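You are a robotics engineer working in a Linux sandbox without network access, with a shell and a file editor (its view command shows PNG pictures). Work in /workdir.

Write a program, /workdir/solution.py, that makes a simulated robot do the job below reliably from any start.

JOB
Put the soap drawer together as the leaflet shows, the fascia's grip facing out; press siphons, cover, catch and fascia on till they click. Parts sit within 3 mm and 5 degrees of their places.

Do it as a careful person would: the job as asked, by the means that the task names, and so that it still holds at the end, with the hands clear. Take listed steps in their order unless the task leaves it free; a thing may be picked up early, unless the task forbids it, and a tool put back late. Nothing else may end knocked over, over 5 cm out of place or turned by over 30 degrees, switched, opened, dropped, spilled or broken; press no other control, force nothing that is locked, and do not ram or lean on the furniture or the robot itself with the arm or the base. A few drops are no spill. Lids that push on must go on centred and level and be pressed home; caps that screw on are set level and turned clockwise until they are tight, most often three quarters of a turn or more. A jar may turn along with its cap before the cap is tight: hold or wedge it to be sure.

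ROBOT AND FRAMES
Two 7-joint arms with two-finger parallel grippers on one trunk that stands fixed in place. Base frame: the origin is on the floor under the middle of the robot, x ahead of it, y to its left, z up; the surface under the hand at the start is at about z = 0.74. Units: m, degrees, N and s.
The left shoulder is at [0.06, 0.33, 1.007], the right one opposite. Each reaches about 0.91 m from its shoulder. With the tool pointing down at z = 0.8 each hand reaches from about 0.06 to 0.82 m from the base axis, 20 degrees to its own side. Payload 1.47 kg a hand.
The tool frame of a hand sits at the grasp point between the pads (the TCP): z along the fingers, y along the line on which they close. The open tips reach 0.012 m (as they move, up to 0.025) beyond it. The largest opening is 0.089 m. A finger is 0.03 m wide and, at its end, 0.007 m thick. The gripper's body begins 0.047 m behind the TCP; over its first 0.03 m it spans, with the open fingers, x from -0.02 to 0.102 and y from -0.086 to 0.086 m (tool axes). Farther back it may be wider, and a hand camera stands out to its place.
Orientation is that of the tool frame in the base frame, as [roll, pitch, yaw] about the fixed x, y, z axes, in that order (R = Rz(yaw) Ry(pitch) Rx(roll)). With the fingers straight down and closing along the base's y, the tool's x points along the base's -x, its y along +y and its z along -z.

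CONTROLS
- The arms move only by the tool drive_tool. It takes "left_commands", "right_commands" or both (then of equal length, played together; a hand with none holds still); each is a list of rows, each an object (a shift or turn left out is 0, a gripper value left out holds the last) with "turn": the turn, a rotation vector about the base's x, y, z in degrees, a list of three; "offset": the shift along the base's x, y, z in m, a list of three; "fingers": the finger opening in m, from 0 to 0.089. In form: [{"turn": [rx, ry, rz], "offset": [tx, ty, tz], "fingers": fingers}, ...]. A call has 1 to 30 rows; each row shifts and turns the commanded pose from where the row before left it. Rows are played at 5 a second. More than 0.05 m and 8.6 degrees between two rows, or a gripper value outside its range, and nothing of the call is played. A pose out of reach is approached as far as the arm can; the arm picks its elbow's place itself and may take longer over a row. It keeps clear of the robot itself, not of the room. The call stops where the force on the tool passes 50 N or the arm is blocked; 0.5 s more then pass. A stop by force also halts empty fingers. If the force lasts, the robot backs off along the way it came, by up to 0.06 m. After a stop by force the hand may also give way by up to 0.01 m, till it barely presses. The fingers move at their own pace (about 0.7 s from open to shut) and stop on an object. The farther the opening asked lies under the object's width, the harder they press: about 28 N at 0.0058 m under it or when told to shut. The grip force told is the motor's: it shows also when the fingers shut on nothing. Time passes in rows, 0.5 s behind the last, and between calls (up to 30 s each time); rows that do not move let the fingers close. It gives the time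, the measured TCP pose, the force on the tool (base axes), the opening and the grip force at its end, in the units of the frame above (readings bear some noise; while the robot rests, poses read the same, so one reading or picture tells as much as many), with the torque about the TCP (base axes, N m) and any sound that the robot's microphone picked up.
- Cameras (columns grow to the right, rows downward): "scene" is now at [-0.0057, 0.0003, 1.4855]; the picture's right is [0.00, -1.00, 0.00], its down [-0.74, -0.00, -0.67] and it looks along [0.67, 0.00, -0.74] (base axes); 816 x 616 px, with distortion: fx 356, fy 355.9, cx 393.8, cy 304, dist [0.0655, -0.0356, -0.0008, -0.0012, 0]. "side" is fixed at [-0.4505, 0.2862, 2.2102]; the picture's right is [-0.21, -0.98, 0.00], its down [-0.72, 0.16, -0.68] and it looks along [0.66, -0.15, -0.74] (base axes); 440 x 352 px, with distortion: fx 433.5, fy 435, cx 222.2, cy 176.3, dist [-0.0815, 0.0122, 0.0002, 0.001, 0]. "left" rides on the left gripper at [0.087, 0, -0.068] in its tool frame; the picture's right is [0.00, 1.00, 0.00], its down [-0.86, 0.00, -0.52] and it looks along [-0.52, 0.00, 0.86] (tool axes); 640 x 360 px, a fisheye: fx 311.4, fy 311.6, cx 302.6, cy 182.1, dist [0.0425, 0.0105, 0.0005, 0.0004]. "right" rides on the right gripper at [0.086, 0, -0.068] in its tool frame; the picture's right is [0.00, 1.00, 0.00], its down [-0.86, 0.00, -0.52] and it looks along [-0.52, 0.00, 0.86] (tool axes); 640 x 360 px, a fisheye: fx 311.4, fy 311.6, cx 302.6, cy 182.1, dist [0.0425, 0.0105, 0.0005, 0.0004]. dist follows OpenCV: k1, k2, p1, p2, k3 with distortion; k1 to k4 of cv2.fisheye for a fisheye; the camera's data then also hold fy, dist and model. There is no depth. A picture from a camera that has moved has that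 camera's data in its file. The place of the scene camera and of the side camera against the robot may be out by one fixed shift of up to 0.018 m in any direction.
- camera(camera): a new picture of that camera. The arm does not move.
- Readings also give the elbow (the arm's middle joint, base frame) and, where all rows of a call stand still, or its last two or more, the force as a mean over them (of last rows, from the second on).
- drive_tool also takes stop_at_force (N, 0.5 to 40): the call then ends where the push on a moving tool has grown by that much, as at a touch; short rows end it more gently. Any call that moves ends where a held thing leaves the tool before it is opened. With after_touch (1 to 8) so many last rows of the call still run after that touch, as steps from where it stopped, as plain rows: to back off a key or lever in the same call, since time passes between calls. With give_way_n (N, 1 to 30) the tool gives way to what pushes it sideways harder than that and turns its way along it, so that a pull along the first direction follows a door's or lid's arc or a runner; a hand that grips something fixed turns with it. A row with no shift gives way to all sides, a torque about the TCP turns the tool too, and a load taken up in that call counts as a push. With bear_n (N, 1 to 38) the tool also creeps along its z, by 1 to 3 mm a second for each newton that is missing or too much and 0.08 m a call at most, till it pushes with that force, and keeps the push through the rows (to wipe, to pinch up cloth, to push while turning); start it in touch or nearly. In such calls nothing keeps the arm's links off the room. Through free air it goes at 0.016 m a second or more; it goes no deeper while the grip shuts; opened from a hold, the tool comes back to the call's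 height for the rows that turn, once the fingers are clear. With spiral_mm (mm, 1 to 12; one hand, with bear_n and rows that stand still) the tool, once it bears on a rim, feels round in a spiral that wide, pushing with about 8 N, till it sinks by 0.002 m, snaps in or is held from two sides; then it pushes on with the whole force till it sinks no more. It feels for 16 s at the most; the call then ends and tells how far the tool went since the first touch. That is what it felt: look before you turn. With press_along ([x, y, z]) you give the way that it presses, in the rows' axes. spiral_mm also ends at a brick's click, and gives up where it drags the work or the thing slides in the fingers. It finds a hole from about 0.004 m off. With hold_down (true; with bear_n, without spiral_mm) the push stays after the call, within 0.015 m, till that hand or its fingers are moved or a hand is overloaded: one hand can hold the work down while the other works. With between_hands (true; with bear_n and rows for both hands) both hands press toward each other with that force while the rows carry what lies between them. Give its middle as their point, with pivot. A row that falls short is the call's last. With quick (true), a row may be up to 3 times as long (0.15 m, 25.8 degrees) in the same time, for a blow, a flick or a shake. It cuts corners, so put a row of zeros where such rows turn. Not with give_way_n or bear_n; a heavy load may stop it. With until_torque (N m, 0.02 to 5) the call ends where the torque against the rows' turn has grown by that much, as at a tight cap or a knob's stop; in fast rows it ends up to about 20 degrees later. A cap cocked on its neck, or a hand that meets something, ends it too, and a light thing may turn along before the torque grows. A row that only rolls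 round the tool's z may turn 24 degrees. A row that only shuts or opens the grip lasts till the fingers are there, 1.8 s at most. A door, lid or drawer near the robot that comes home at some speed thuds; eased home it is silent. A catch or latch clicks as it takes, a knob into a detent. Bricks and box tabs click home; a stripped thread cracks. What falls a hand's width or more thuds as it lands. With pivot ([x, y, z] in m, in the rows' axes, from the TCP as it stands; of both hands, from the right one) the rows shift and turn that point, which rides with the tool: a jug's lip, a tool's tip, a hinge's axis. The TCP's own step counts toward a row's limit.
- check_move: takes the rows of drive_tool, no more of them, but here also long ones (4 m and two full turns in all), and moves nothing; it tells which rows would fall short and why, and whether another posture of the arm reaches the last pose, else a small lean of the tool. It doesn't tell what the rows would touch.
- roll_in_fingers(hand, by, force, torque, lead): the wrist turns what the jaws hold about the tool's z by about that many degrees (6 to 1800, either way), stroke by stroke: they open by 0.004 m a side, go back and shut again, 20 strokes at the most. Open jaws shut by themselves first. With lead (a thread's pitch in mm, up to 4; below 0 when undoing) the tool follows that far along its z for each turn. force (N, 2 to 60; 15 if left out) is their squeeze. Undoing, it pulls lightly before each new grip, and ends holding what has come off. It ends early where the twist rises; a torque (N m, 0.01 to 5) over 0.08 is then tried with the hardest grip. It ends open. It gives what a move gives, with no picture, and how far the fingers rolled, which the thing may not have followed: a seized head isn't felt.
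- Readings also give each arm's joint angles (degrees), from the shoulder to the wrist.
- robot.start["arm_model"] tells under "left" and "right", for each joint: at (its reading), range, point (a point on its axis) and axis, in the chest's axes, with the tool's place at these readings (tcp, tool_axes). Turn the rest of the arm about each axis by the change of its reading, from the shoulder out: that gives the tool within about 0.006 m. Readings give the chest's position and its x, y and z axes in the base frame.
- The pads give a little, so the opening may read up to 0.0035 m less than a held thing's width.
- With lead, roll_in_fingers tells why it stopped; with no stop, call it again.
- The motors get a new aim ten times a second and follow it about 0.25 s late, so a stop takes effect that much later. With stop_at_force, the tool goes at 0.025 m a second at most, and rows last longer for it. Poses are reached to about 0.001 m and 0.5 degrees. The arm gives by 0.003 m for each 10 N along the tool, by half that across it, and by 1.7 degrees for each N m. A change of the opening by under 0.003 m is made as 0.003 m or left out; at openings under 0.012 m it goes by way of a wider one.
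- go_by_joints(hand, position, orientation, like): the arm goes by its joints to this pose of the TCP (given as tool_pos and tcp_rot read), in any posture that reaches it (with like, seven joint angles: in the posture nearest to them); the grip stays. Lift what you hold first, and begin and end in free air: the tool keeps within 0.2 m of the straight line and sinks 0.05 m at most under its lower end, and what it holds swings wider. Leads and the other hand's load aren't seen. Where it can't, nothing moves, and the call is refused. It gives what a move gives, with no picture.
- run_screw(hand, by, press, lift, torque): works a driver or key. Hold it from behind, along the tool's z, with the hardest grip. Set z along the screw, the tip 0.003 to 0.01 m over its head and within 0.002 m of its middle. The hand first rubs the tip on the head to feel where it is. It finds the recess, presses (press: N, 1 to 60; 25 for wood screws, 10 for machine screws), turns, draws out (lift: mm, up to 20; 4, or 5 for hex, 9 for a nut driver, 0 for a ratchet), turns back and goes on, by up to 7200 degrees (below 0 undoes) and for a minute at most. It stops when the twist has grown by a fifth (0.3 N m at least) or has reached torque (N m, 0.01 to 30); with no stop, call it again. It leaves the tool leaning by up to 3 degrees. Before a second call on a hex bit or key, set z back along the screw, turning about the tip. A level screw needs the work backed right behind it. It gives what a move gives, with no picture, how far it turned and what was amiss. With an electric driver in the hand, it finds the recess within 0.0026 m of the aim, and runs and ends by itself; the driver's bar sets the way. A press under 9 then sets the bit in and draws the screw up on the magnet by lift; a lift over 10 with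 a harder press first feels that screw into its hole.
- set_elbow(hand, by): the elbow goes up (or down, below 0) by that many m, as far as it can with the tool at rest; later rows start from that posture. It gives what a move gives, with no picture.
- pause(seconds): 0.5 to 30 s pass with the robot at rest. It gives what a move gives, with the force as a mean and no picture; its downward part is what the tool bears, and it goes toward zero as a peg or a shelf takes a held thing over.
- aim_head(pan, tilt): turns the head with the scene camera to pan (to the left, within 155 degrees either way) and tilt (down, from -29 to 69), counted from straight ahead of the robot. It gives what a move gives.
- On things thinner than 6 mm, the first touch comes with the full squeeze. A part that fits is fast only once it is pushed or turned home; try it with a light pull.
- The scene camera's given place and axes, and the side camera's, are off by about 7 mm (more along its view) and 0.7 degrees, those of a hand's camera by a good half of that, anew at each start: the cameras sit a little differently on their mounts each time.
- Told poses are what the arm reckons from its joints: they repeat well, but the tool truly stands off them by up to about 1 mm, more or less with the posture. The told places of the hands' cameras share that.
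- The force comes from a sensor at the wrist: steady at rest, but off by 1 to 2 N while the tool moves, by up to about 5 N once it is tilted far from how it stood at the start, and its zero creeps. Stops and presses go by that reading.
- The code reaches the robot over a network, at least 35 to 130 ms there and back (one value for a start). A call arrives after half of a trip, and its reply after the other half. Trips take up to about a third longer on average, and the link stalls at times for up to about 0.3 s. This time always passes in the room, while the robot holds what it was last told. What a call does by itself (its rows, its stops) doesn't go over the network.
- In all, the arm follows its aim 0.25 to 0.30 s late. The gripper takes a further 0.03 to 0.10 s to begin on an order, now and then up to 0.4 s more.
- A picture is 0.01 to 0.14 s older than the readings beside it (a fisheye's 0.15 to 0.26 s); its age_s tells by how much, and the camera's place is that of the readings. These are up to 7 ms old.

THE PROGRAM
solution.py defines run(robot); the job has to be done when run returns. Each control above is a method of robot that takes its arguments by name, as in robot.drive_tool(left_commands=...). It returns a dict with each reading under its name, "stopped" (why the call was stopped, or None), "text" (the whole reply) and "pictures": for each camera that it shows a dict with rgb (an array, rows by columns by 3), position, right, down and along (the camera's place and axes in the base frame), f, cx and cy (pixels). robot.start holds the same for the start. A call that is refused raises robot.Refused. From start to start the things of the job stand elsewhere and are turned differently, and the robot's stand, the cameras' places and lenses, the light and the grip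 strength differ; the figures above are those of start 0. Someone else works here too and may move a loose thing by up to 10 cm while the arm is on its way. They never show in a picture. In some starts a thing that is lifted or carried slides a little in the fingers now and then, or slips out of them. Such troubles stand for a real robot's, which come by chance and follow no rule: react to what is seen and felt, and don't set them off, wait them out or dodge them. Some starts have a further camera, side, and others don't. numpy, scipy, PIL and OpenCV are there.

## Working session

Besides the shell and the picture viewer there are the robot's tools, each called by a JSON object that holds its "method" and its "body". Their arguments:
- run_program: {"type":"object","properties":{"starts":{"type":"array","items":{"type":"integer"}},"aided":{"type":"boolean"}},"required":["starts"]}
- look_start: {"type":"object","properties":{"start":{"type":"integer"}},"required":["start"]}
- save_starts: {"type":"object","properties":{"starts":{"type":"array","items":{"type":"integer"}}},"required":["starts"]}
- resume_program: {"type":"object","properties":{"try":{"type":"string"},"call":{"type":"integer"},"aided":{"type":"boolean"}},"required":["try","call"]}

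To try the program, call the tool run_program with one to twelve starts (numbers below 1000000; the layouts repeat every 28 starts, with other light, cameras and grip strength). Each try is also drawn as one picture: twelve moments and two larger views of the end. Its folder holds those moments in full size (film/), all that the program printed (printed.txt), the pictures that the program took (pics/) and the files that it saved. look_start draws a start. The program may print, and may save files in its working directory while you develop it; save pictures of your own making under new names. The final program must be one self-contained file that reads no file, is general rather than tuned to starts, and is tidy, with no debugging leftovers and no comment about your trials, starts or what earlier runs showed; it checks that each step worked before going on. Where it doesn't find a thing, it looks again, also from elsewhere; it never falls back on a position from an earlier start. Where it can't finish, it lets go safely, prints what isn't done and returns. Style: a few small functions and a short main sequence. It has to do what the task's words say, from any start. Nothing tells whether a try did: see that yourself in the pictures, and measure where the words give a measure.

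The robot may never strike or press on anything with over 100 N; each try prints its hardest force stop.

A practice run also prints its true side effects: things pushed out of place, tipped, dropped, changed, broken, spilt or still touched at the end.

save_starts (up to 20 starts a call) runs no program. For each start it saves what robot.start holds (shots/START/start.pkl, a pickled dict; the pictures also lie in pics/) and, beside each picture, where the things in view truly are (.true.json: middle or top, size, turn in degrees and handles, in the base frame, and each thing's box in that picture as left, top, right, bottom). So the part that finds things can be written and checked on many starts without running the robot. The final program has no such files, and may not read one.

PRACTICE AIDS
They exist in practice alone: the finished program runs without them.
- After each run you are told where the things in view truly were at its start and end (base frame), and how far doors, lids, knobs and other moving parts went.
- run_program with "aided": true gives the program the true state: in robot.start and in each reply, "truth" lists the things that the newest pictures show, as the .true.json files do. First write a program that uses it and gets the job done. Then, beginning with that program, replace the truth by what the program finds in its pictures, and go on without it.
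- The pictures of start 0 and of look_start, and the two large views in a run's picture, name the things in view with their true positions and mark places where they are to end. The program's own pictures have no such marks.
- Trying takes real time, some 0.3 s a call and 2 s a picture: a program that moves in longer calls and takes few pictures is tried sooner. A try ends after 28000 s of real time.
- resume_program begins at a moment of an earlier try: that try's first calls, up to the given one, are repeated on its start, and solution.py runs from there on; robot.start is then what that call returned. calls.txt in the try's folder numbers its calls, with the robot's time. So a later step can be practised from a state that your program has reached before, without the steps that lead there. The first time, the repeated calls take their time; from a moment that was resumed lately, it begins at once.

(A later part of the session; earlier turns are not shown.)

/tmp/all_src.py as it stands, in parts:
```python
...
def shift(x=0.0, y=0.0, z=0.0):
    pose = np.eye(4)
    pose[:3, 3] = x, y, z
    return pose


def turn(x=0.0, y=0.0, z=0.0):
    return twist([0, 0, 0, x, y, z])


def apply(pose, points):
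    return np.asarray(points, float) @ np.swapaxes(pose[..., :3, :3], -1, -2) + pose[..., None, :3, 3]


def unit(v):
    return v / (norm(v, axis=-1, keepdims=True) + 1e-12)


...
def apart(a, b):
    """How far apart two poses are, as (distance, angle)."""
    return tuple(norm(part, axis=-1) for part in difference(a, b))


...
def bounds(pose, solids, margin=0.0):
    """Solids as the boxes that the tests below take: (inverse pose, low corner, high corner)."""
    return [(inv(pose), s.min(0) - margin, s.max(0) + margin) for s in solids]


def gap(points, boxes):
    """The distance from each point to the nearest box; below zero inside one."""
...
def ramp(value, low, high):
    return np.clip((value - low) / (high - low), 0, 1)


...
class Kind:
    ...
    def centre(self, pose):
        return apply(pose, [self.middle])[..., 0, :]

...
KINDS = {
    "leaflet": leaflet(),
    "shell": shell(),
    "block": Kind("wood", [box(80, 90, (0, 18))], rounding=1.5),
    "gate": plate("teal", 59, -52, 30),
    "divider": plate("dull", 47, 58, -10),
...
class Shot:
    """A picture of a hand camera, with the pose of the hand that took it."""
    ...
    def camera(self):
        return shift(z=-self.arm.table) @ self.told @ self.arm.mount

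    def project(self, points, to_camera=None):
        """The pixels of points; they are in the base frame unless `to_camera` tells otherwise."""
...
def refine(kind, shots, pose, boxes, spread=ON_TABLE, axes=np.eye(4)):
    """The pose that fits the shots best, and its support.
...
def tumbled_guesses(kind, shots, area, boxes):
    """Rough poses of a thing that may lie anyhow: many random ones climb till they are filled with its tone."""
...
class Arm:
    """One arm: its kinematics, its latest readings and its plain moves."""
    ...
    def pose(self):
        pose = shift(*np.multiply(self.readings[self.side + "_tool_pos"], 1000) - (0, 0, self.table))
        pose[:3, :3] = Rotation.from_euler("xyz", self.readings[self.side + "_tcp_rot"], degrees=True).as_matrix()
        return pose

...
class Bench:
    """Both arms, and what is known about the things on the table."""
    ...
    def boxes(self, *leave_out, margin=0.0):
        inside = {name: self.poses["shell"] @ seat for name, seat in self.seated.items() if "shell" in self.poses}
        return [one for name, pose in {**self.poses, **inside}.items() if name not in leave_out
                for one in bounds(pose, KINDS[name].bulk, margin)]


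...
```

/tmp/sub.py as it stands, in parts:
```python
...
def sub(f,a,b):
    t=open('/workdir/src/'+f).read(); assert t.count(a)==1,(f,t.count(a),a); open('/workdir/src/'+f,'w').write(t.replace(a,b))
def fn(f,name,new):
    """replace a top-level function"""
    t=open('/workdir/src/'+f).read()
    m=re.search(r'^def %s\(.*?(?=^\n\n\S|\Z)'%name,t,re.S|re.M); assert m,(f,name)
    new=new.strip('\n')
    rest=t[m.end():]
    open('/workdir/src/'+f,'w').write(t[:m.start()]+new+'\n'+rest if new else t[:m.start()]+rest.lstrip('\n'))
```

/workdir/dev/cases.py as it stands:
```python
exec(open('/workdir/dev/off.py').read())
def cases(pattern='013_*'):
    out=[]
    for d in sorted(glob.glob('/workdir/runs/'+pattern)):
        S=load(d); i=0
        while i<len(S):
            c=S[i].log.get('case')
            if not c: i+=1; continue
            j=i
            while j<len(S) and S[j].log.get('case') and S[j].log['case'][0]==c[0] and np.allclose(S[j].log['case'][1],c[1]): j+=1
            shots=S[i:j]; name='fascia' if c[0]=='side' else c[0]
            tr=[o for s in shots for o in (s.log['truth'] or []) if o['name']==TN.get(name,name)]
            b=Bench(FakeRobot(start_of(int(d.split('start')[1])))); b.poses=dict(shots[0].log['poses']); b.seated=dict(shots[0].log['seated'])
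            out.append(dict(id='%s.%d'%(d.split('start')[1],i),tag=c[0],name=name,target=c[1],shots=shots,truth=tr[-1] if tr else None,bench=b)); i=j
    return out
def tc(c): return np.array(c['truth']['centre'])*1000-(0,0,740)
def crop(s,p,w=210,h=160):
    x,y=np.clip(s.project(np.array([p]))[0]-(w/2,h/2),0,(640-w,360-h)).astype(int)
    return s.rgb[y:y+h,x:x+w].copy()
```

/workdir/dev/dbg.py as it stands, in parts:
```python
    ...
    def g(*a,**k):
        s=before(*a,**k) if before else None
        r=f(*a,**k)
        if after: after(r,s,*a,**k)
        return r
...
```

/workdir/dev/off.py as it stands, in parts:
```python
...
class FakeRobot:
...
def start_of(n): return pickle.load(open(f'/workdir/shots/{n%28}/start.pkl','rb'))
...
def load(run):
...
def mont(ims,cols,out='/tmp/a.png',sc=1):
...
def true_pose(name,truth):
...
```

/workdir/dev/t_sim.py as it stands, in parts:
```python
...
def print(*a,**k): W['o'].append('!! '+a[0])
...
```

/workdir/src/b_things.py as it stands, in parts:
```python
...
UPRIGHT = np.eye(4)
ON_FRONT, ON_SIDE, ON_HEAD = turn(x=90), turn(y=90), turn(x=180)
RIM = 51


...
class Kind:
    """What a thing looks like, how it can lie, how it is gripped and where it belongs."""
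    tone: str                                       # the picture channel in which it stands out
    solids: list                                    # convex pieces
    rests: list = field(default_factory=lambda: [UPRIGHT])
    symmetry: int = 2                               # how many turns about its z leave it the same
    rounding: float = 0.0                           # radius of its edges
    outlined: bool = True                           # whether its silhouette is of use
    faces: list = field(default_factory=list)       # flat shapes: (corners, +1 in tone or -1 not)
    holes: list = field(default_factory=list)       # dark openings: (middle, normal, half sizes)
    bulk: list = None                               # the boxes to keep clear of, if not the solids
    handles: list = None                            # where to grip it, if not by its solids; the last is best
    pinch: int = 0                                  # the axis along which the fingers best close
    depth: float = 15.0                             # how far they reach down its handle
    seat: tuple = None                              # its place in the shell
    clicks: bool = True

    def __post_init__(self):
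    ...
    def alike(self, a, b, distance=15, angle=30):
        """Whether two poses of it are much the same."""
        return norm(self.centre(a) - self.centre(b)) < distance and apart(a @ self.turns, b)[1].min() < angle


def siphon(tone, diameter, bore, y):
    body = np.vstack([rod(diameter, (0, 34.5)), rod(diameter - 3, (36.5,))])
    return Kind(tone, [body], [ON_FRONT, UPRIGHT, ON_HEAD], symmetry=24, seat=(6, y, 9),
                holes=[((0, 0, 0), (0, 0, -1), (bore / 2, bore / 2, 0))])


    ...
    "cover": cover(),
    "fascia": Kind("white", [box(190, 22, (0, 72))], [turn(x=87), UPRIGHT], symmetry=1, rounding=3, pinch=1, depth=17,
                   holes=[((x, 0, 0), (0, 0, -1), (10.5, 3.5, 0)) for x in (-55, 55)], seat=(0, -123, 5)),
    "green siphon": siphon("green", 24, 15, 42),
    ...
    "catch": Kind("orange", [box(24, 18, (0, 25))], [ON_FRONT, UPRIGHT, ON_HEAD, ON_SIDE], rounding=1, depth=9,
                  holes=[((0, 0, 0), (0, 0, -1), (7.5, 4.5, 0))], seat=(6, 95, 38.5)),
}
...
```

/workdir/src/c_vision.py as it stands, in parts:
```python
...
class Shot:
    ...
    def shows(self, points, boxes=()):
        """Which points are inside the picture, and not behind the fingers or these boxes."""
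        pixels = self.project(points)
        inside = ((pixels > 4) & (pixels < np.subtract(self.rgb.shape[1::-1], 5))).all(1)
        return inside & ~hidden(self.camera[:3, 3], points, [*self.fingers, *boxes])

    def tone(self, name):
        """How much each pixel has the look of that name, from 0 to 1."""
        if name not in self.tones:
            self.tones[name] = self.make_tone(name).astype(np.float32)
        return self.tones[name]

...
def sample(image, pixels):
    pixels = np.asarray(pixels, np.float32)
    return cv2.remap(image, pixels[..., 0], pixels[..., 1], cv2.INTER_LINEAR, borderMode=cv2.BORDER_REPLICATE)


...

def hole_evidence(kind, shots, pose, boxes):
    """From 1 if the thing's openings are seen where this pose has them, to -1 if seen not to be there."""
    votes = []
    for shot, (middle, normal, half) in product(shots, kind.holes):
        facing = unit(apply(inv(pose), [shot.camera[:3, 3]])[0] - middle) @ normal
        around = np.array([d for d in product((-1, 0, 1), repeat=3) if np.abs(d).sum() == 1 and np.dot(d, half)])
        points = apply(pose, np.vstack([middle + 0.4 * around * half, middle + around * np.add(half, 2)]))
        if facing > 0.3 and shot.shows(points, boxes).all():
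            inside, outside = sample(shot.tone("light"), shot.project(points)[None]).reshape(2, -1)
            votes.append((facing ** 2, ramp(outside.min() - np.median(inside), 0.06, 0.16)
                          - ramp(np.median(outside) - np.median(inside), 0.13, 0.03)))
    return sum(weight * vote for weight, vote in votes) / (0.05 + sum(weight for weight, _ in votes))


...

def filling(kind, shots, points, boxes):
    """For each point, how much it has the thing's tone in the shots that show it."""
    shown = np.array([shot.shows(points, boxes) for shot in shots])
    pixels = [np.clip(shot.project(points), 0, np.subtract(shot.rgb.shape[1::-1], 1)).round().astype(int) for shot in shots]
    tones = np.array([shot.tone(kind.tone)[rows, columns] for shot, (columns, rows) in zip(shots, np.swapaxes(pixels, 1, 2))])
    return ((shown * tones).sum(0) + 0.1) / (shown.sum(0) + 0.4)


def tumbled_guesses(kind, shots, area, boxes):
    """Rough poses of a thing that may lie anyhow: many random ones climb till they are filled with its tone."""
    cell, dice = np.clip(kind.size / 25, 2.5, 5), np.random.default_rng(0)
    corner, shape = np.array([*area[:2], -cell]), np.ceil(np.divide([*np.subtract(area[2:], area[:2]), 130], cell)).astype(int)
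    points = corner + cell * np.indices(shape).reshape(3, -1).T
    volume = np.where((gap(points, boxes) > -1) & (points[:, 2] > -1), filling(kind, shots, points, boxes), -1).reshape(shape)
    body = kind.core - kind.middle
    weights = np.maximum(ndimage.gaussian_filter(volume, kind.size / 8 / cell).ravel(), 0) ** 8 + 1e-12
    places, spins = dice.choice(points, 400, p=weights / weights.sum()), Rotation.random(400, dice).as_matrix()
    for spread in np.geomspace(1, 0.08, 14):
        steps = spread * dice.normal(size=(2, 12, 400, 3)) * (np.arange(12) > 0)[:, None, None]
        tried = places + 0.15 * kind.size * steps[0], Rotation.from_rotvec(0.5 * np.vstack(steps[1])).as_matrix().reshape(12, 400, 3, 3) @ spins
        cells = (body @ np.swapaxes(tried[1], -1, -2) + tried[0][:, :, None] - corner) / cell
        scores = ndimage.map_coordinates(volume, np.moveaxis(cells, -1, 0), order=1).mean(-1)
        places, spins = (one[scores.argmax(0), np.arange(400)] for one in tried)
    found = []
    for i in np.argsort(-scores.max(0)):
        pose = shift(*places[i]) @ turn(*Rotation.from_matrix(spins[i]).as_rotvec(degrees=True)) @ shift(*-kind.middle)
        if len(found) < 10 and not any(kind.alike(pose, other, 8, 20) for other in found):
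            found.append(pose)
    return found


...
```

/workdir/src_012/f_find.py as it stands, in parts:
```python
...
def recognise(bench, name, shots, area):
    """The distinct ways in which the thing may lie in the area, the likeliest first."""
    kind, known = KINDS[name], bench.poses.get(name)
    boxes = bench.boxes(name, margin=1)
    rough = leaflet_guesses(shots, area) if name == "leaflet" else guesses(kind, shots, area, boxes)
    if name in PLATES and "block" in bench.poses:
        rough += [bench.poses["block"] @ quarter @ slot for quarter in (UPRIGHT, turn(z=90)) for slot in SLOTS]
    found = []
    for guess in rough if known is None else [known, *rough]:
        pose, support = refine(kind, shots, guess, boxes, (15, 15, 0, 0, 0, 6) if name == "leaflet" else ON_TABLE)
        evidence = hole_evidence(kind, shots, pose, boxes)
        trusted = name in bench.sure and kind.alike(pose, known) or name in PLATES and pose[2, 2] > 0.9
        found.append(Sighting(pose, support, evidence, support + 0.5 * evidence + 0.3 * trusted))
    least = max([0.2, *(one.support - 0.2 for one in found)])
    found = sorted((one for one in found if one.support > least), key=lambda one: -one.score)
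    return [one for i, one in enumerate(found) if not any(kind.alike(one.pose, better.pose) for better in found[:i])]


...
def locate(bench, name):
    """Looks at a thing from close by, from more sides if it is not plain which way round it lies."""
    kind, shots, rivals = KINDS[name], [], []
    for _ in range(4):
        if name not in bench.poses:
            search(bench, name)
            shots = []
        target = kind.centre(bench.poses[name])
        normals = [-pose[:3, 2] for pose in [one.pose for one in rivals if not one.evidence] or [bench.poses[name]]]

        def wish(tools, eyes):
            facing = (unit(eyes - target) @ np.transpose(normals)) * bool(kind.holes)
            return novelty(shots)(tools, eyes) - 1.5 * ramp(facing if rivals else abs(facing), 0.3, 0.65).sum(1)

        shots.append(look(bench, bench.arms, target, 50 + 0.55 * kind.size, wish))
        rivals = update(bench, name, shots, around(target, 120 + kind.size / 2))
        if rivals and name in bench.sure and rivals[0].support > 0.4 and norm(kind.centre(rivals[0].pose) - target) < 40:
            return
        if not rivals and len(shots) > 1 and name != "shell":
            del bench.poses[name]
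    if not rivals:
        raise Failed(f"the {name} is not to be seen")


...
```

View /tmp/a.png

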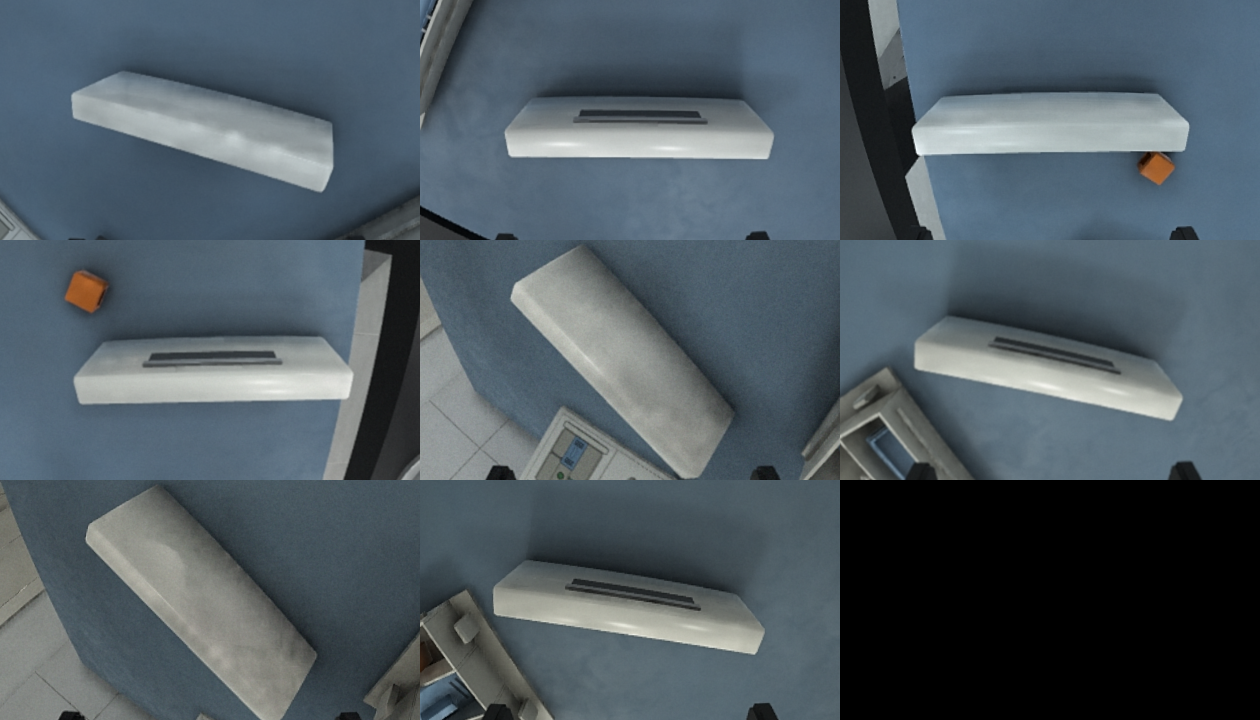

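```bash
cd /workdir/dev; cat > /tmp/t1.py <<'EOF'
exec(open('/workdir/dev/cases.py').read())
C=[c for c in cases() if c['tag']=='side']; k=KINDS['fascia']; ims=[]
for c in C:
    b=c['bench']; p,s=refine(k,c['shots'],b.poses['fascia'],b.boxes('fascia'))
    sh=c['shots'][1]; eye=apply(inv(p),[sh.camera[:3,3]])[0]
    x,z=np.meshgrid(np.arange(-100,100,0.5),np.arange(80,-5,-0.5))
    q=sh.project(apply(p,np.stack([x.ravel(),0*x.ravel()-11,z.ravel()],1))).reshape(*x.shape,2).astype(np.float32)
    im=cv2.remap(sh.rgb,q[...,0],q[...,1],cv2.INTER_LINEAR)
    print(c['id'],'%.2f'%s,'eye',unit(eye-(0,-11,40)),im[10:160:6,170:230,1].mean(1).astype(int))
    for zz in range(0,80,10): im[(80-zz)*2,:8]=(255,0,0)
    for xx in range(-90,91,10): im[-8:,(xx+100)*2]=(255,0,0)
    ims.append(im)
mont(ims[:6],3,'/tmp/a.png',1)
EOF
python3 - < /tmp/t1.py
```

```text
62.71 0.58 eye [ 0.03 -0.36  0.93] [163 148 135 125 103  64  85  98  70  46  42  42  61  98  98  95  91  86  81  80  80  81  80  60  39]
64.57 0.55 eye [-0.01 -0.38  0.93] [190 176 161 158 122  80 108 117  81  56  55  55  87 125 131 127 121 114 110 108 109 110  97  72  54]
68.82 0.60 eye [ 0.08 -0.32  0.94] [166 154 143 133 123  91  55  61  82  77  53  42  44  63  89  96  94  91  88  87  88  88  87  79  63]
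74.68 0.87 eye [ 0.06 -0.33  0.94] [149 141 130 121 117  82  42  55  85  73  40  38  37  48  84  89  85  82  78  76  76  77  78  76  56]
75.61 0.52 eye [ 0.   -0.35  0.94] [208 200 190 183 178 141 106 131 124  99  63  61  61 104 150 153 146 142 138 133 131 130 131 126  91]
76.70 0.75 eye [-0.1  -0.63  0.77] [189 212 195 179 174 147 128 129  88  56  58  59  59  65 155 152 147 143 137 134 127 117 107 101  97]
78.54 0.93 eye [-0.02 -0.56  0.83] [191 198 186 177 172 120 112 118  82  53  55  55  54  72 146 139 134 128 121 115 109 101  95  92  84]
```

View /tmp/a.png

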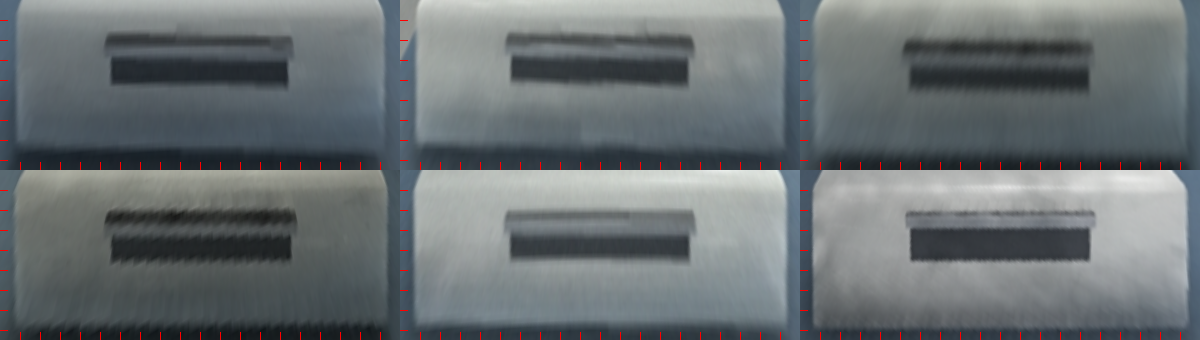

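```bash
cd /workdir/dev; cat > /tmp/e.py <<'EOF'
exec(open('/tmp/sub.py').read())
sub('b_things.py','''# dark openings: (middle, normal, half sizes)''','''# dark openings, face by face: (normal, half sizes, middles)''')
sub('b_things.py','''holes=[((0, 0, 0), (0, 0, -1), (bore / 2, bore / 2, 0))])''','''holes=[(BELOW, (bore / 2, bore / 2, 0), [(0, 0, 0)])])''')
sub('b_things.py','''[turn(x=87), UPRIGHT], symmetry=1, rounding=3, pinch=1, depth=17,
                   holes=[((x, 0, 0), (0, 0, -1), (10.5, 3.5, 0)) for x in (-55, 55)], seat=(0, -123, 5)),''','''[turn(x=87), UPRIGHT, turn(x=-90)], symmetry=1, rounding=3,
                   holes=[(BELOW, (10.5, 3.5, 0), [(-55, 0, 0), (55, 0, 0)]), (AHEAD, (52, 0, 19), [(0, -11, 44)])],
                   pinch=1, depth=17, seat=(0, -123, 5)),''')
sub('b_things.py','''holes=[((0, 0, 0), (0, 0, -1), (7.5, 4.5, 0))]''','''holes=[(BELOW, (7.5, 4.5, 0), [(0, 0, 0)])]''')
sub('b_things.py','''RIM = 51
''','''BELOW, AHEAD = (0, 0, -1), (0, -1, 0)
FLOOR, RIM = 3.5, 51
LEDGE = [(x, -127, 5) for x in (-75, -30, 0, 30, 75)]
''')
fn('c_vision.py','hole_evidence','''
def hole_evidence(shots, pose, boxes, normal, half, middles):
    """From 1 if a face's openings are seen where this pose has them, to -1 if seen not to be there."""
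    votes, around = [], np.array([side * axis for side in (-1, 1) for axis in np.eye(3) if axis @ half])
    for shot, middle in product(shots, middles):
        facing = unit(apply(inv(pose), [shot.camera[:3, 3]])[0] - middle) @ normal
        points = apply(pose, np.vstack([middle + 0.4 * around * half, middle + around * np.add(half, 2)]))
        if facing > 0.3 and shot.shows(points, boxes).all():
            inside, outside = sample(shot.tone("light"), shot.project(points)[None]).reshape(2, -1)
            votes.append((facing ** 2, ramp(outside.min() - np.median(inside), 0.06, 0.16)
                          - ramp(np.median(outside) - np.median(inside), 0.13, 0.03)))
    return sum(weight * vote for weight, vote in votes) / (0.05 + sum(weight for weight, _ in votes))


def filling(shots, tone, points, boxes):
    """For each point, how much it has the tone in the shots that show it; 0.25 if none does."""
    total, count = 0.1, 0.4
    for shot in shots:
        columns, rows = np.clip(shot.project(points), 0, np.subtract(shot.rgb.shape[1::-1], 1)).round().astype(int).T
        shown = shot.shows(points, boxes)
        total, count = total + shown * shot.tone(tone)[rows, columns], count + shown
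    return total / count


def evidence_for(kind, shots, pose, boxes):
    """What speaks for the thing lying this way round: its openings, or the ledge at the shell's front."""
    if kind is KINDS["shell"]:
        return filling(shots, "grey", apply(pose, LEDGE), boxes + bounds(pose, kind.solids)).mean() * 2 - 0.5
    return sum(hole_evidence(shots, pose, boxes, *face) for face in kind.holes)
''')
t=open('/workdir/src/c_vision.py').read()
i=t.index('def filling(kind, shots'); j=t.index('def tumbled_guesses')
open('/workdir/src/c_vision.py','w').write(t[:i]+t[j:])
sub('f_find.py','evidence = hole_evidence(kind, shots, pose, boxes)','evidence = evidence_for(kind, shots, pose, boxes)')
sub('f_find.py','''        normals = [-pose[:3, 2] for pose in [one.pose for one in rivals if not one.evidence] or [bench.poses[name]]]

        def wish(tools, eyes):
            facing = (unit(eyes - target) @ np.transpose(normals)) * bool(kind.holes)
''','''        normals = [pose[:3, :3] @ face[0] for pose in [one.pose for one in rivals] or [bench.poses[name]] for face in kind.holes]

        def wish(tools, eyes):
            facing = unit(eyes - target) @ np.reshape(normals, (-1, 3)).T
''')
sub('c_vision.py','''    volume = np.where((gap(points, boxes) > -1) & (points[:, 2] > -1), filling(kind, shots, points, boxes), -1).reshape(shape)
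''','''    volume = filling(shots, kind.tone, points, [])
    toned = np.flatnonzero(volume > 0.12)
    volume[toned] = np.where(gap(points[toned], boxes) > -1, filling(shots, kind.tone, points[toned], boxes), -1)
    volume = np.where(points[:, 2] > -1, volume, -1).reshape(shape)
''')
EOF
python3 /tmp/e.py; cat > /tmp/t1.py <<'EOF'
exec(open('/workdir/dev/cases.py').read())
C=cases()
for c in C:
    if c['tag']=='side':
        b=c['bench']; b.sure=set(); true=b.poses.pop('fascia'); k=KINDS['fascia']
        print(c['id'],*[' '.join('s%.2f e%.1f %s'%(x.support,x.evidence,'ok' if k.alike(x.pose,true) else 'x') for x in recognise(b,'fascia',sh,around(c['target'],200))[:3]) for sh in (c['shots'][:1],c['shots'][1:])],sep=' | ')
for d in sorted(glob.glob('/workdir/runs/01[23]_*'))[1::2]:
    S=load(d)
    tr=[o for s in S[:4] for o in s.log['truth'] or []]; tp=true_pose('shell',tr)
    b=Bench(S[0].arm.robot); b.poses={'leaflet':S[4].log['poses']['leaflet']}
    print(d[-11:],*[' '.join('%.2f/%.1f/%.0f'%(x.support,x.evidence,apart(x.pose,tp)[1]) for x in recognise(b,'shell',sh,around(tp[:3,3],240))[:2]) for sh in (S[:4],S[4:5],S[5:6],S[6:7])],sep=' | ',flush=True)
EOF
timeout 550 python3 - < /tmp/t1.py; cat /tmp/s1 | cut -c1-250
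```

```text
62.71 | s0.96 e0.0 ok s0.96 e-0.7 x | s0.88 e0.7 ok s0.88 e0.0 x
64.57 | s0.93 e0.0 ok s0.93 e-0.6 x | 
68.82 | s0.39 e0.0 x s0.28 e0.0 x s0.27 e0.0 x | s0.95 e0.7 ok s0.95 e0.0 x
74.68 | s0.39 e0.0 x s0.27 e0.0 x s0.25 e0.0 x | s0.94 e0.7 ok s0.94 e0.0 x
75.61 | s0.62 e0.0 x s0.62 e-0.9 x s0.59 e-0.9 x | s0.37 e0.0 x s0.37 e0.0 x s0.23 e0.0 x
76.70 | s0.94 e0.0 ok s0.94 e-0.7 x | s0.27 e0.0 ok s0.27 e0.0 x
78.54 | s0.93 e0.0 ok s0.93 e-0.7 x | s0.67 e0.0 x s0.66 e0.0 x s0.67 e-1.8 x
012_start57 | 0.46/1.1/0 0.33/0.1/180 | 0.69/0.4/0 | 0.72/0.0/0 | 0.61/0.0/0
012_start60 | 0.52/1.1/1 0.38/-0.1/179 | 0.44/0.4/1 0.39/0.0/179 | 0.46/0.0/1 0.41/0.0/179 | 0.48/0.0/1 0.44/0.0/179
012_start63 | 0.41/0.0/0 0.34/-0.3/180 | 0.51/0.8/0 0.32/0.0/179 | 0.53/0.0/0 0.45/0.0/180 | 0.53/0.0/0 0.45/0.0/180
012_start67 | 0.56/1.1/0 0.36/-0.2/180 | 0.74/0.0/1 | 0.88/0.0/0 | 0.83/0.0/1
012_start73 | 0.57/0.9/1 0.41/0.1/179 | 0.45/0.0/1 0.38/0.0/180 | 0.52/0.8/0 0.42/0.0/179 | 0.50/0.8/1 0.45/0.0/179
012_start80 | 0.57/1.1/0 0.41/0.1/180 | 0.90/0.0/0 | 0.91/0.2/0 | 0.95/0.0/0
013_start62 | 0.44/1.1/1 0.33/0.0/180 | 0.54/0.0/0 0.46/0.0/180 | 0.55/0.0/0 0.42/-0.1/180 | 0.56/0.8/0 0.40/0.0/180
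013_start66 | 0.46/1.0/1 0.39/0.1/179 | 0.72/0.0/1 | 0.68/0.8/1 | 0.64/0.6/1
013_start69 | 0.42/1.0/0 0.31/-0.4/180 | 0.43/0.0/1 0.37/0.0/179 | 0.44/0.0/0 0.47/-0.1/180 | 0.45/0.0/1 0.38/-0.1/179
013_start75 | 0.44/1.1/0 0.32/-0.0/180 | 0.55/0.0/0 0.36/-0.2/180 | 0.62/0.0/0 | 0.65/0.0/0
013_start78 | 0.45/1.1/0 0.28/0.0/180 | 0.48/0.0/0 | 0.38/0.2/0 0.28/0.0/180 | 0.40/0.2/0 0.27/0.0/179
013_start82 | 0.59/1.0/1 | 0.68/0.0/1 | 0.70/0.0/1 | 0.59/0.0/1
0 | 47s | DRAG fascia [-130.    6.]
1 | 53s
2 | 60s
3 | 38s
4 | 52s
5 | 34s
6 | 46s
7 | 49s | DRAG fascia [-146.  -75.]
8 | 54s
```

```bash
cd /workdir/dev; cat > t_tumble.py <<'EOF'
exec(open('/workdir/dev/cases.py').read())
ids=sys.argv[1].split(',')
C=[c for c in cases() if c['id'] in ids]
for c in C:
    k,b,shots=KINDS[c['name']],c['bench'],c['shots']; t=time.time()
    area=around(c['target'],90+k.size/2); boxes=b.boxes(c['name'],margin=0.5)
    G=tumbled_guesses(k,shots,area,boxes); t1=time.time()-t
    out=[]
    def rep(R):
        F=[filling(shots,k.tone,apply(p,k.core),boxes).mean() for p,_ in R]
        i=int(np.argmax([r[1] for r in R])); p,s=R[i]
        return '| #%d s%.2f f%.2f d%.0f t%.0f'%(i,s,F[i],norm(k.centre(p)-tc(c)),np.degrees(np.arccos(p[2,2])))
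    out.append('g d%.0f'%min(norm(k.centre(g)-tc(c)) for g in G))
    R=[refine(k,shots,g,boxes,(3,3,3,6,6,6)) for g in G]; out.append(rep(R))
    m=shift(*k.middle)@turn(x=180)@shift(*-k.middle)
    R2=[refine(k,shots,refine(k,shots,g@f,boxes,(7,7,7,15,15,15))[0],boxes,(3,3,3,6,6,6)) for g in G for f in (UPRIGHT,m)]; out.append(rep(R2))
    print('%-6s %-7s'%(c['id'],c['name'][:7]),tc(c).round(),'t%3.0f'%c['truth']['tilt'],'vis',sum(s.shows(tc(c)[None],boxes)[0] for s in shots),*out,'%.0fs %.0fs'%(t1,time.time()-t),flush=True)
EOF
(timeout 570 python3 - 59.31,59.41,59.46,62.42,62.62,64.48,66.35,66.45,68.73,69.40,69.56,74.59,74.72 < t_tumble.py > /tmp/o1 2>&1 &); timeout 570 python3 - 75.37,75.52,76.32,76.39,78.19,78.29,79.53,82.28,82.33,82.40,76.55,79.38 < t_tumble.py > /tmp/o2 2>&1; sleep 20; cat /tmp/o1 /tmp/o2
```

```text
59.31  gate    [423.  53.   7.] t 88 vis 3 g d25 | #1 s0.26 f0.38 d23 t26 | #2 s0.30 f0.36 d21 t21 7s 20s
59.41  catch   [798.  56.  12.] t 90 vis 2 g d291 | #8 s0.25 f0.39 d295 t120 | #13 s0.55 f0.41 d292 t139 20s 25s
59.46  cover   [562.  56.  65.] t  0 vis 3 g d7 | #4 s0.49 f0.52 d7 t131 | #14 s0.68 f0.46 d14 t168 10s 27s
62.42  divider [ 672. -101.   23.] t 90 vis 1 g d218 | #0 s0.34 f0.53 d227 t77 | #15 s0.41 f0.35 d293 t92 14s 28s
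62.62  cover   [406.  68.  24.] t128 vis 3 g d107 | #5 s0.23 f0.60 d118 t60 | #4 s0.29 f0.58 d119 t67 7s 22s
64.48  cover   [387. -61.  65.] t  0 vis 3 g d21 | #5 s0.21 f0.60 d24 t89 | #14 s0.32 f0.57 d25 t123 6s 22s
66.35  gate    [472.  85.  40.] t 21 vis 3 g d3 | #0 s0.36 f0.54 d3 t16 | #6 s0.46 f0.49 d4 t17 7s 21s
66.45  catch   [377. 188.  18.] t 90 vis 0 g d10 | #4 s0.43 f0.40 d8 t17 | #0 s0.58 f0.40 d1 t171 21s 28s
68.73  cover   [489. -43.  17.] t180 vis 3 g d6 | #9 s0.44 f0.53 d10 t122 | #18 s0.65 f0.47 d6 t141 10s 23s
69.40  gate    [532.  91.   7.] t 88 vis 3 g d21 | #9 s0.39 f0.46 d15 t98 | #18 s0.41 f0.43 d14 t98 7s 24s
69.56  cover   [ 466. -111.   39.] t 29 vis 3 g d9 | #1 s0.29 f0.63 d14 t114 | #10 s0.35 f0.59 d13 t130 9s 23s
74.59  cover   [533. -22.  49.] t 40 vis 3 g d21 | #6 s0.46 f0.55 d37 t97 | #12 s0.49 f0.51 d33 t105 7s 20s
74.72  fascia  [472.  -3.  98.] t 16 vis 3 g d30 | #1 s0.22 f0.65 d37 t24 | #5 s0.28 f0.61 d17 t171 7s 18s
75.37  gate    [536. -47.  52.] t 76 vis 3 g d5 | #9 s0.26 f0.55 d4 t19 | #18 s0.28 f0.54 d6 t16 9s 24s
75.52  cover   [ 498. -122.   25.] t 22 vis 3 g d74 | #3 s0.16 f0.52 d73 t112 | #9 s0.15 f0.44 d79 t68 9s 20s
76.32  divider [451. 143.  31.] t136 vis 3 g d6 | #0 s0.21 f0.73 d18 t11 | #0 s0.25 f0.65 d13 t11 23s 41s
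76.39  gate    [641. 238.  29.] t 90 vis 2 g d125 | #1 s0.26 f0.28 d137 t80 | #12 s0.28 f0.29 d134 t149 6s 20s
76.55  cover   [380.  47.  65.] t  0 vis 3 g d5 | #6 s0.59 f0.65 d2 t0 | #2 s0.85 f0.54 d11 t180 7s 22s
78.19  green s [ 485. -115.   28.] t  0 vis 0 g d20 | #3 s0.42 f0.58 d19 t162 | #19 s0.54 f0.52 d4 t162 6s 14s
78.29  gate    [451. -27.  56.] t 63 vis 3 g d6 | #0 s0.21 f0.49 d6 t60 | #0 s0.45 f0.37 d1 t63 8s 22s
79.38  gate    [464. 323.  15.] t 75 vis 3 g d2 | #0 s0.80 f0.57 d1 t76 | #6 s0.80 f0.57 d1 t76 8s 26s
79.53  cover   [557.  72.  65.] t  0 vis 3 g d12 | #2 s0.21 f0.59 d12 t80 | #1 s0.34 f0.55 d31 t107 10s 24s
82.28  blue si [605. -32.  24.] t135 vis 3 g d3 | #7 s0.45 f0.45 d5 t31 | #15 s0.54 f0.39 d8 t121 5s 12s
82.33  divider [560. -93.  30.] t 42 vis 3 g d3 | #5 s0.25 f0.62 d7 t36 | #8 s0.27 f0.61 d12 t152 27s 43s
82.40  gate    [729. -42.  21.] t 53 vis 3 g d11 | #1 s0.27 f0.52 d12 t5 | #2 s0.30 f0.49 d14 t8 6s 25s
```

```bash
cd /workdir/dev; cat > /tmp/mk.py <<'EOF'
exec(open('/workdir/dev/cases.py').read())
out=[]
for c in cases():
    if c['truth'] and c['tag']!='side' and len(c['shots'])==3:
        out.append(dict(id=c['id'],name=c['name'],target=c['target'],truth=c['truth'],logs=[s.log for s in c['shots']]))
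pickle.dump(out,open('/tmp/cases.pkl','wb'))
EOF
python3 - < /tmp/mk.py; cat > cases2.py <<'EOF'
exec(open('/workdir/dev/cases.py').read())
def quick(ids=None):
    for c in pickle.load(open('/tmp/cases.pkl','rb')):
        if ids and c['id'] not in ids and c['name'][:4] not in ids: continue
        rb=FakeRobot(start_of(int(c['id'].split('.')[0]))); c['shots']=[]
        for v in c['logs']:
            a=Arm(rb,v['cam'],v['state']); a.mount=v['mount']; a.table=v['table']; a.table_colour=v['colour']; c['shots'].append(Shot(a,v['pic']))
        b=c['bench']=Bench(rb); b.poses=dict(c['logs'][0]['poses']); b.seated=dict(c['logs'][0]['seated'])
        yield c
EOF
cat > /tmp/t1.py <<'EOF'
exec(open('/workdir/dev/cases2.py').read())
ims=[]
for c in quick('59.46,62.62,68.73,69.56,74.59,75.52,76.32,82.33'.split(',')):
    for s in c['shots'][:]:
        a=crop(s,tc(c),200,150); rgb=s.rgb; s.rgb=np.dstack([255*s.tone(KINDS[c['name']].tone)]*3); ims+=[a,crop(s,tc(c),200,150)]; s.rgb=rgb
mont(ims,6,'/tmp/a.png',1)
EOF
python3 - < /tmp/t1.py
```

```text
(no output)
```

View /tmp/a.png

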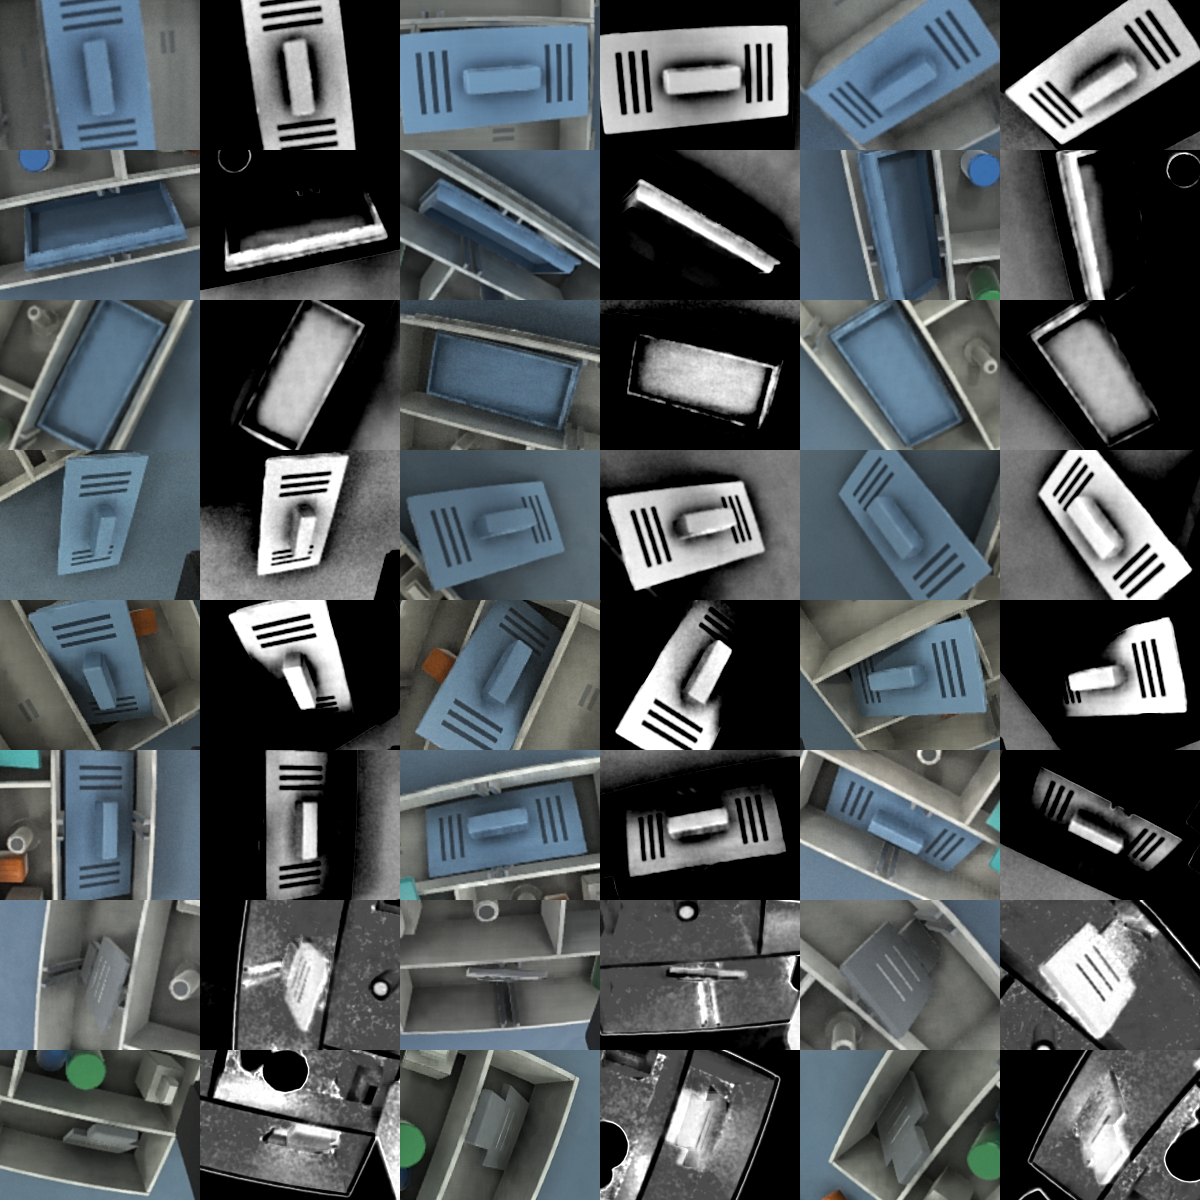

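```bash
cd /workdir/dev; cat > tumble2.py <<'EOF'
from scipy.spatial import ConvexHull
def surface(solids, count):
    """Points strewn over the solids' faces, with the outward normals."""
    dice, hulls = np.random.default_rng(0), [ConvexHull(solid) for solid in solids]
    triangles, normals = (np.vstack(part) for part in zip(*((hull.points[hull.simplices], hull.equations[:, :3]) for hull in hulls)))
    areas = np.cumsum(norm(np.cross(*np.swapaxes(np.diff(triangles, axis=1), 0, 1)), axis=1))
    chosen = np.searchsorted(areas, (np.arange(count) + 0.5) / count * areas[-1])
    return np.einsum("nk,nkc->nc", dice.dirichlet((1, 1, 1), count), triangles[chosen]), normals[chosen]

def lattice(low, high, cell):
    return np.stack(np.meshgrid(*(np.arange(a, b, cell) for a, b in zip(low, high)), indexing="ij"), -1)

def blob(kind, shots, area, boxes):
    grid = lattice((*area[:2], 3), (*area[2:], 100), 7)
    points = grid.reshape(-1, 3)
    fill = filling(shots, kind.tone, points, boxes) * (gap(points, boxes) > 0)
    volume = ndimage.gaussian_filter(ramp(fill, 0.4, 0.7).reshape(grid.shape[:3]), kind.size / 40)
    return points[volume.argmax()], volume.max()

def tumbled_guesses(kind, shots, area, boxes, tau=0.5, N=300):
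    centre, _ = blob(kind, shots, area, boxes)
    cell, dice = kind.size / 25, np.random.default_rng(0)
    grid = lattice(centre - kind.size, centre + kind.size, cell)
    points = grid.reshape(-1, 3)
    solid = np.minimum(gap(points, boxes), points[:, 2]) < -1
    gains = np.stack([shot.shows(points, boxes) * (sample(shot.tone(kind.tone), shot.project(points).reshape(len(grid), -1, 2)).ravel() - tau) for shot in shots], -1)
    sights = unit(np.array([shot.camera[:3, 3] for shot in shots]) - centre).T
    body, normals = surface(kind.solids, 160)
    body = body - kind.middle

    def scores(places, spins):
        turned = np.swapaxes(spins, -1, -2)
        cells = np.ravel_multi_index(np.moveaxis(np.int32((body @ turned + places[..., None, :] - points[0]) / cell + 0.5), -1, 0), grid.shape[:3], mode="clip")
        return ((np.maximum(normals @ turned @ sights, 0) * gains[cells]).mean(-1) - 0.3 * solid[cells]).mean(-1)

    places, spins = np.tile(centre, (N, 1)), Rotation.random(N, dice).as_matrix()
    for spread in np.geomspace(1, 0.06, 24):
        steps = spread * dice.normal(size=(2, 10, N, 3)) * (np.arange(10) > 0)[:, None, None]
        tried = places + 0.15 * kind.size * steps[0], Rotation.from_rotvec(0.5 * np.vstack(steps[1])).as_matrix().reshape(10, N, 3, 3) @ spins
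        got = scores(*tried)
        places, spins = (one[got.argmax(0), np.arange(N)] for one in tried)
    found = []; SC.clear()
    for i in np.argsort(-got.max(0)):
        pose = shift(*places[i]) @ turn(*Rotation.from_matrix(spins[i]).as_rotvec(degrees=True)) @ shift(*-kind.middle)
        if len(found) < 8 and not any(kind.alike(pose, other, 8, 20) for other in found):
            found.append(pose); SC.append(got.max(0)[i])
    return found
SC=[]
EOF
cat > t_tumble.py <<'EOF'
exec(open('/workdir/dev/cases2.py').read()); exec(open('/workdir/dev/tumble2.py').read())
for c in quick(sys.argv[1].split(',')):
    k,b,shots=KINDS[c['name']],c['bench'],c['shots']; t=time.time()
    area=around(c['target'],90+k.size/2); boxes=b.boxes(c['name'],margin=0.5)
    G=tumbled_guesses(k,shots,area,boxes); t1=time.time()-t
    tl=lambda p:np.degrees(np.arccos(p[2,2]))
    out=['g '+' '.join('%.0f:d%.0f,t%.0f'%(1000*s,norm(k.centre(g)-tc(c)),tl(g)) for g,s in zip(G[:3],SC))]
    R=[refine(k,shots,g,boxes,(3,3,3,6,6,6)) for g in G]
    i=int(np.argmax([r[1] for r in R])); p,s=R[i]
    out.append('| #0 s%.2f d%.0f t%.0f | #%d s%.2f d%.0f t%.0f'%(R[0][1],norm(k.centre(R[0][0])-tc(c)),tl(R[0][0]),i,s,norm(k.centre(p)-tc(c)),tl(p)))
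    print('%-6s %-7s'%(c['id'],c['name'][:7]),'z%.0f'%tc(c)[2],'t%3.0f'%c['truth']['tilt'],*out,'%.0fs'%(t1),flush=True)
EOF
(timeout 570 python3 - 59.31,59.46,62.62,64.48,66.35,66.45,68.73,69.40,69.56,74.59,74.72 < t_tumble.py > /tmp/o1 2>&1 &); timeout 570 python3 - 75.37,75.52,76.32,78.19,78.29,79.53,82.28,82.33,82.40,76.55,79.38,79.19 < t_tumble.py > /tmp/o2 2>&1; sleep 10; cat /tmp/o1 /tmp/o2; cat /tmp/s1 | tail -n 5
```

```text
59.31  gate    z7 t 88 g -1:d104,t136 -4:d44,t18 -5:d93,t162 | #0 s0.00 d104 t136 | #4 s0.20 d27 t93 20s
59.46  cover   z65 t  0 g 39:d9,t145 35:d13,t43 34:d12,t148 | #0 s0.61 d10 t150 | #0 s0.61 d10 t150 12s
62.62  cover   z24 t128 g 59:d162,t167 58:d166,t9 58:d173,t15 | #0 s0.00 d162 t167 | #1 s0.08 d166 t11 12s
64.48  cover   z65 t  0 g 55:d31,t173 52:d34,t13 52:d40,t174 | #0 s0.59 d23 t172 | #6 s0.60 d1 t1 12s
66.35  gate    z40 t 21 g 14:d7,t10 8:d4,t97 7:d12,t14 | #0 s0.45 d4 t17 | #2 s0.45 d4 t16 16s
66.45  catch   z18 t 90 g -0:d8,t95 -1:d9,t82 -1:d11,t92 | #0 s0.40 d5 t91 | #3 s0.46 d13 t10 14s
68.73  cover   z17 t180 g 40:d9,t108 38:d6,t140 38:d17,t108 | #0 s0.37 d10 t112 | #4 s0.47 d8 t123 17s
69.40  gate    z7 t 88 g 40:d17,t94 33:d5,t86 32:d20,t88 | #0 s0.14 d15 t96 | #1 s0.78 d3 t87 15s
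69.56  cover   z39 t 29 g 70:d13,t156 64:d9,t147 64:d17,t166 | #0 s0.16 d13 t154 | #2 s0.61 d17 t165 16s
74.59  cover   z49 t 40 g 40:d23,t139 38:d28,t109 38:d12,t140 | #0 s0.09 d25 t138 | #7 s0.41 d27 t103 15s
74.72  fascia  z98 t 16 g 65:d44,t77 64:d72,t83 63:d31,t91 | #0 s0.18 d46 t71 | #0 s0.18 d46 t71 13s
75.37  gate    z52 t 76 g 45:d3,t80 38:d4,t82 38:d4,t66 | #0 s0.62 d2 t78 | #2 s0.63 d2 t77 17s
75.52  cover   z25 t 22 g 13:d134,t171 13:d134,t158 13:d125,t167 | #0 s0.20 d131 t170 | #0 s0.20 d131 t170 12s
76.32  divider z31 t136 g 69:d17,t89 66:d19,t96 66:d7,t57 | #0 s0.14 d20 t85 | #2 s0.18 d7 t53 15s
76.55  cover   z65 t  0 g 62:d6,t5 55:d14,t157 53:d20,t173 | #0 s0.59 d2 t1 | #1 s0.82 d14 t173 12s
78.19  green s z28 t  0 g 31:d3,t168 29:d5,t10 23:d11,t170 | #0 s0.51 d4 t163 | #2 s0.53 d2 t174 19s
78.29  gate    z56 t 63 g -10:d7,t78 -11:d16,t9 -11:d11,t14 | #0 s0.18 d5 t74 | #6 s0.20 d14 t91 16s
79.19  green s z44 t 60 g 74:d3,t133 74:d3,t117 73:d2,t82 | #0 s0.72 d2 t122 | #0 s0.72 d2 t122 17s
79.38  gate    z15 t 75 g 27:d0,t75 22:d16,t92 22:d27,t13 | #0 s0.80 d1 t76 | #0 s0.80 d1 t76 17s
79.53  cover   z65 t  0 g 66:d9,t7 61:d9,t42 57:d4,t20 | #0 s0.45 d8 t1 | #7 s0.92 d15 t168 16s
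82.28  blue si z24 t135 g 13:d6,t2 12:d5,t177 7:d1,t160 | #0 s0.43 d4 t7 | #3 s0.49 d1 t32 18s
82.33  divider z30 t 42 g 52:d15,t94 50:d5,t46 49:d18,t93 | #0 s0.11 d18 t93 | #1 s0.29 d4 t45 14s
82.40  gate    z21 t 53 g 26:d11,t8 20:d13,t6 19:d17,t8 | #0 s0.24 d11 t11 | #1 s0.25 d15 t12 10s
9 | 75s | DRAG fascia [-26. 109.]
10 | 107s
11 | 81s
12 | 90s
13 | 71s
```

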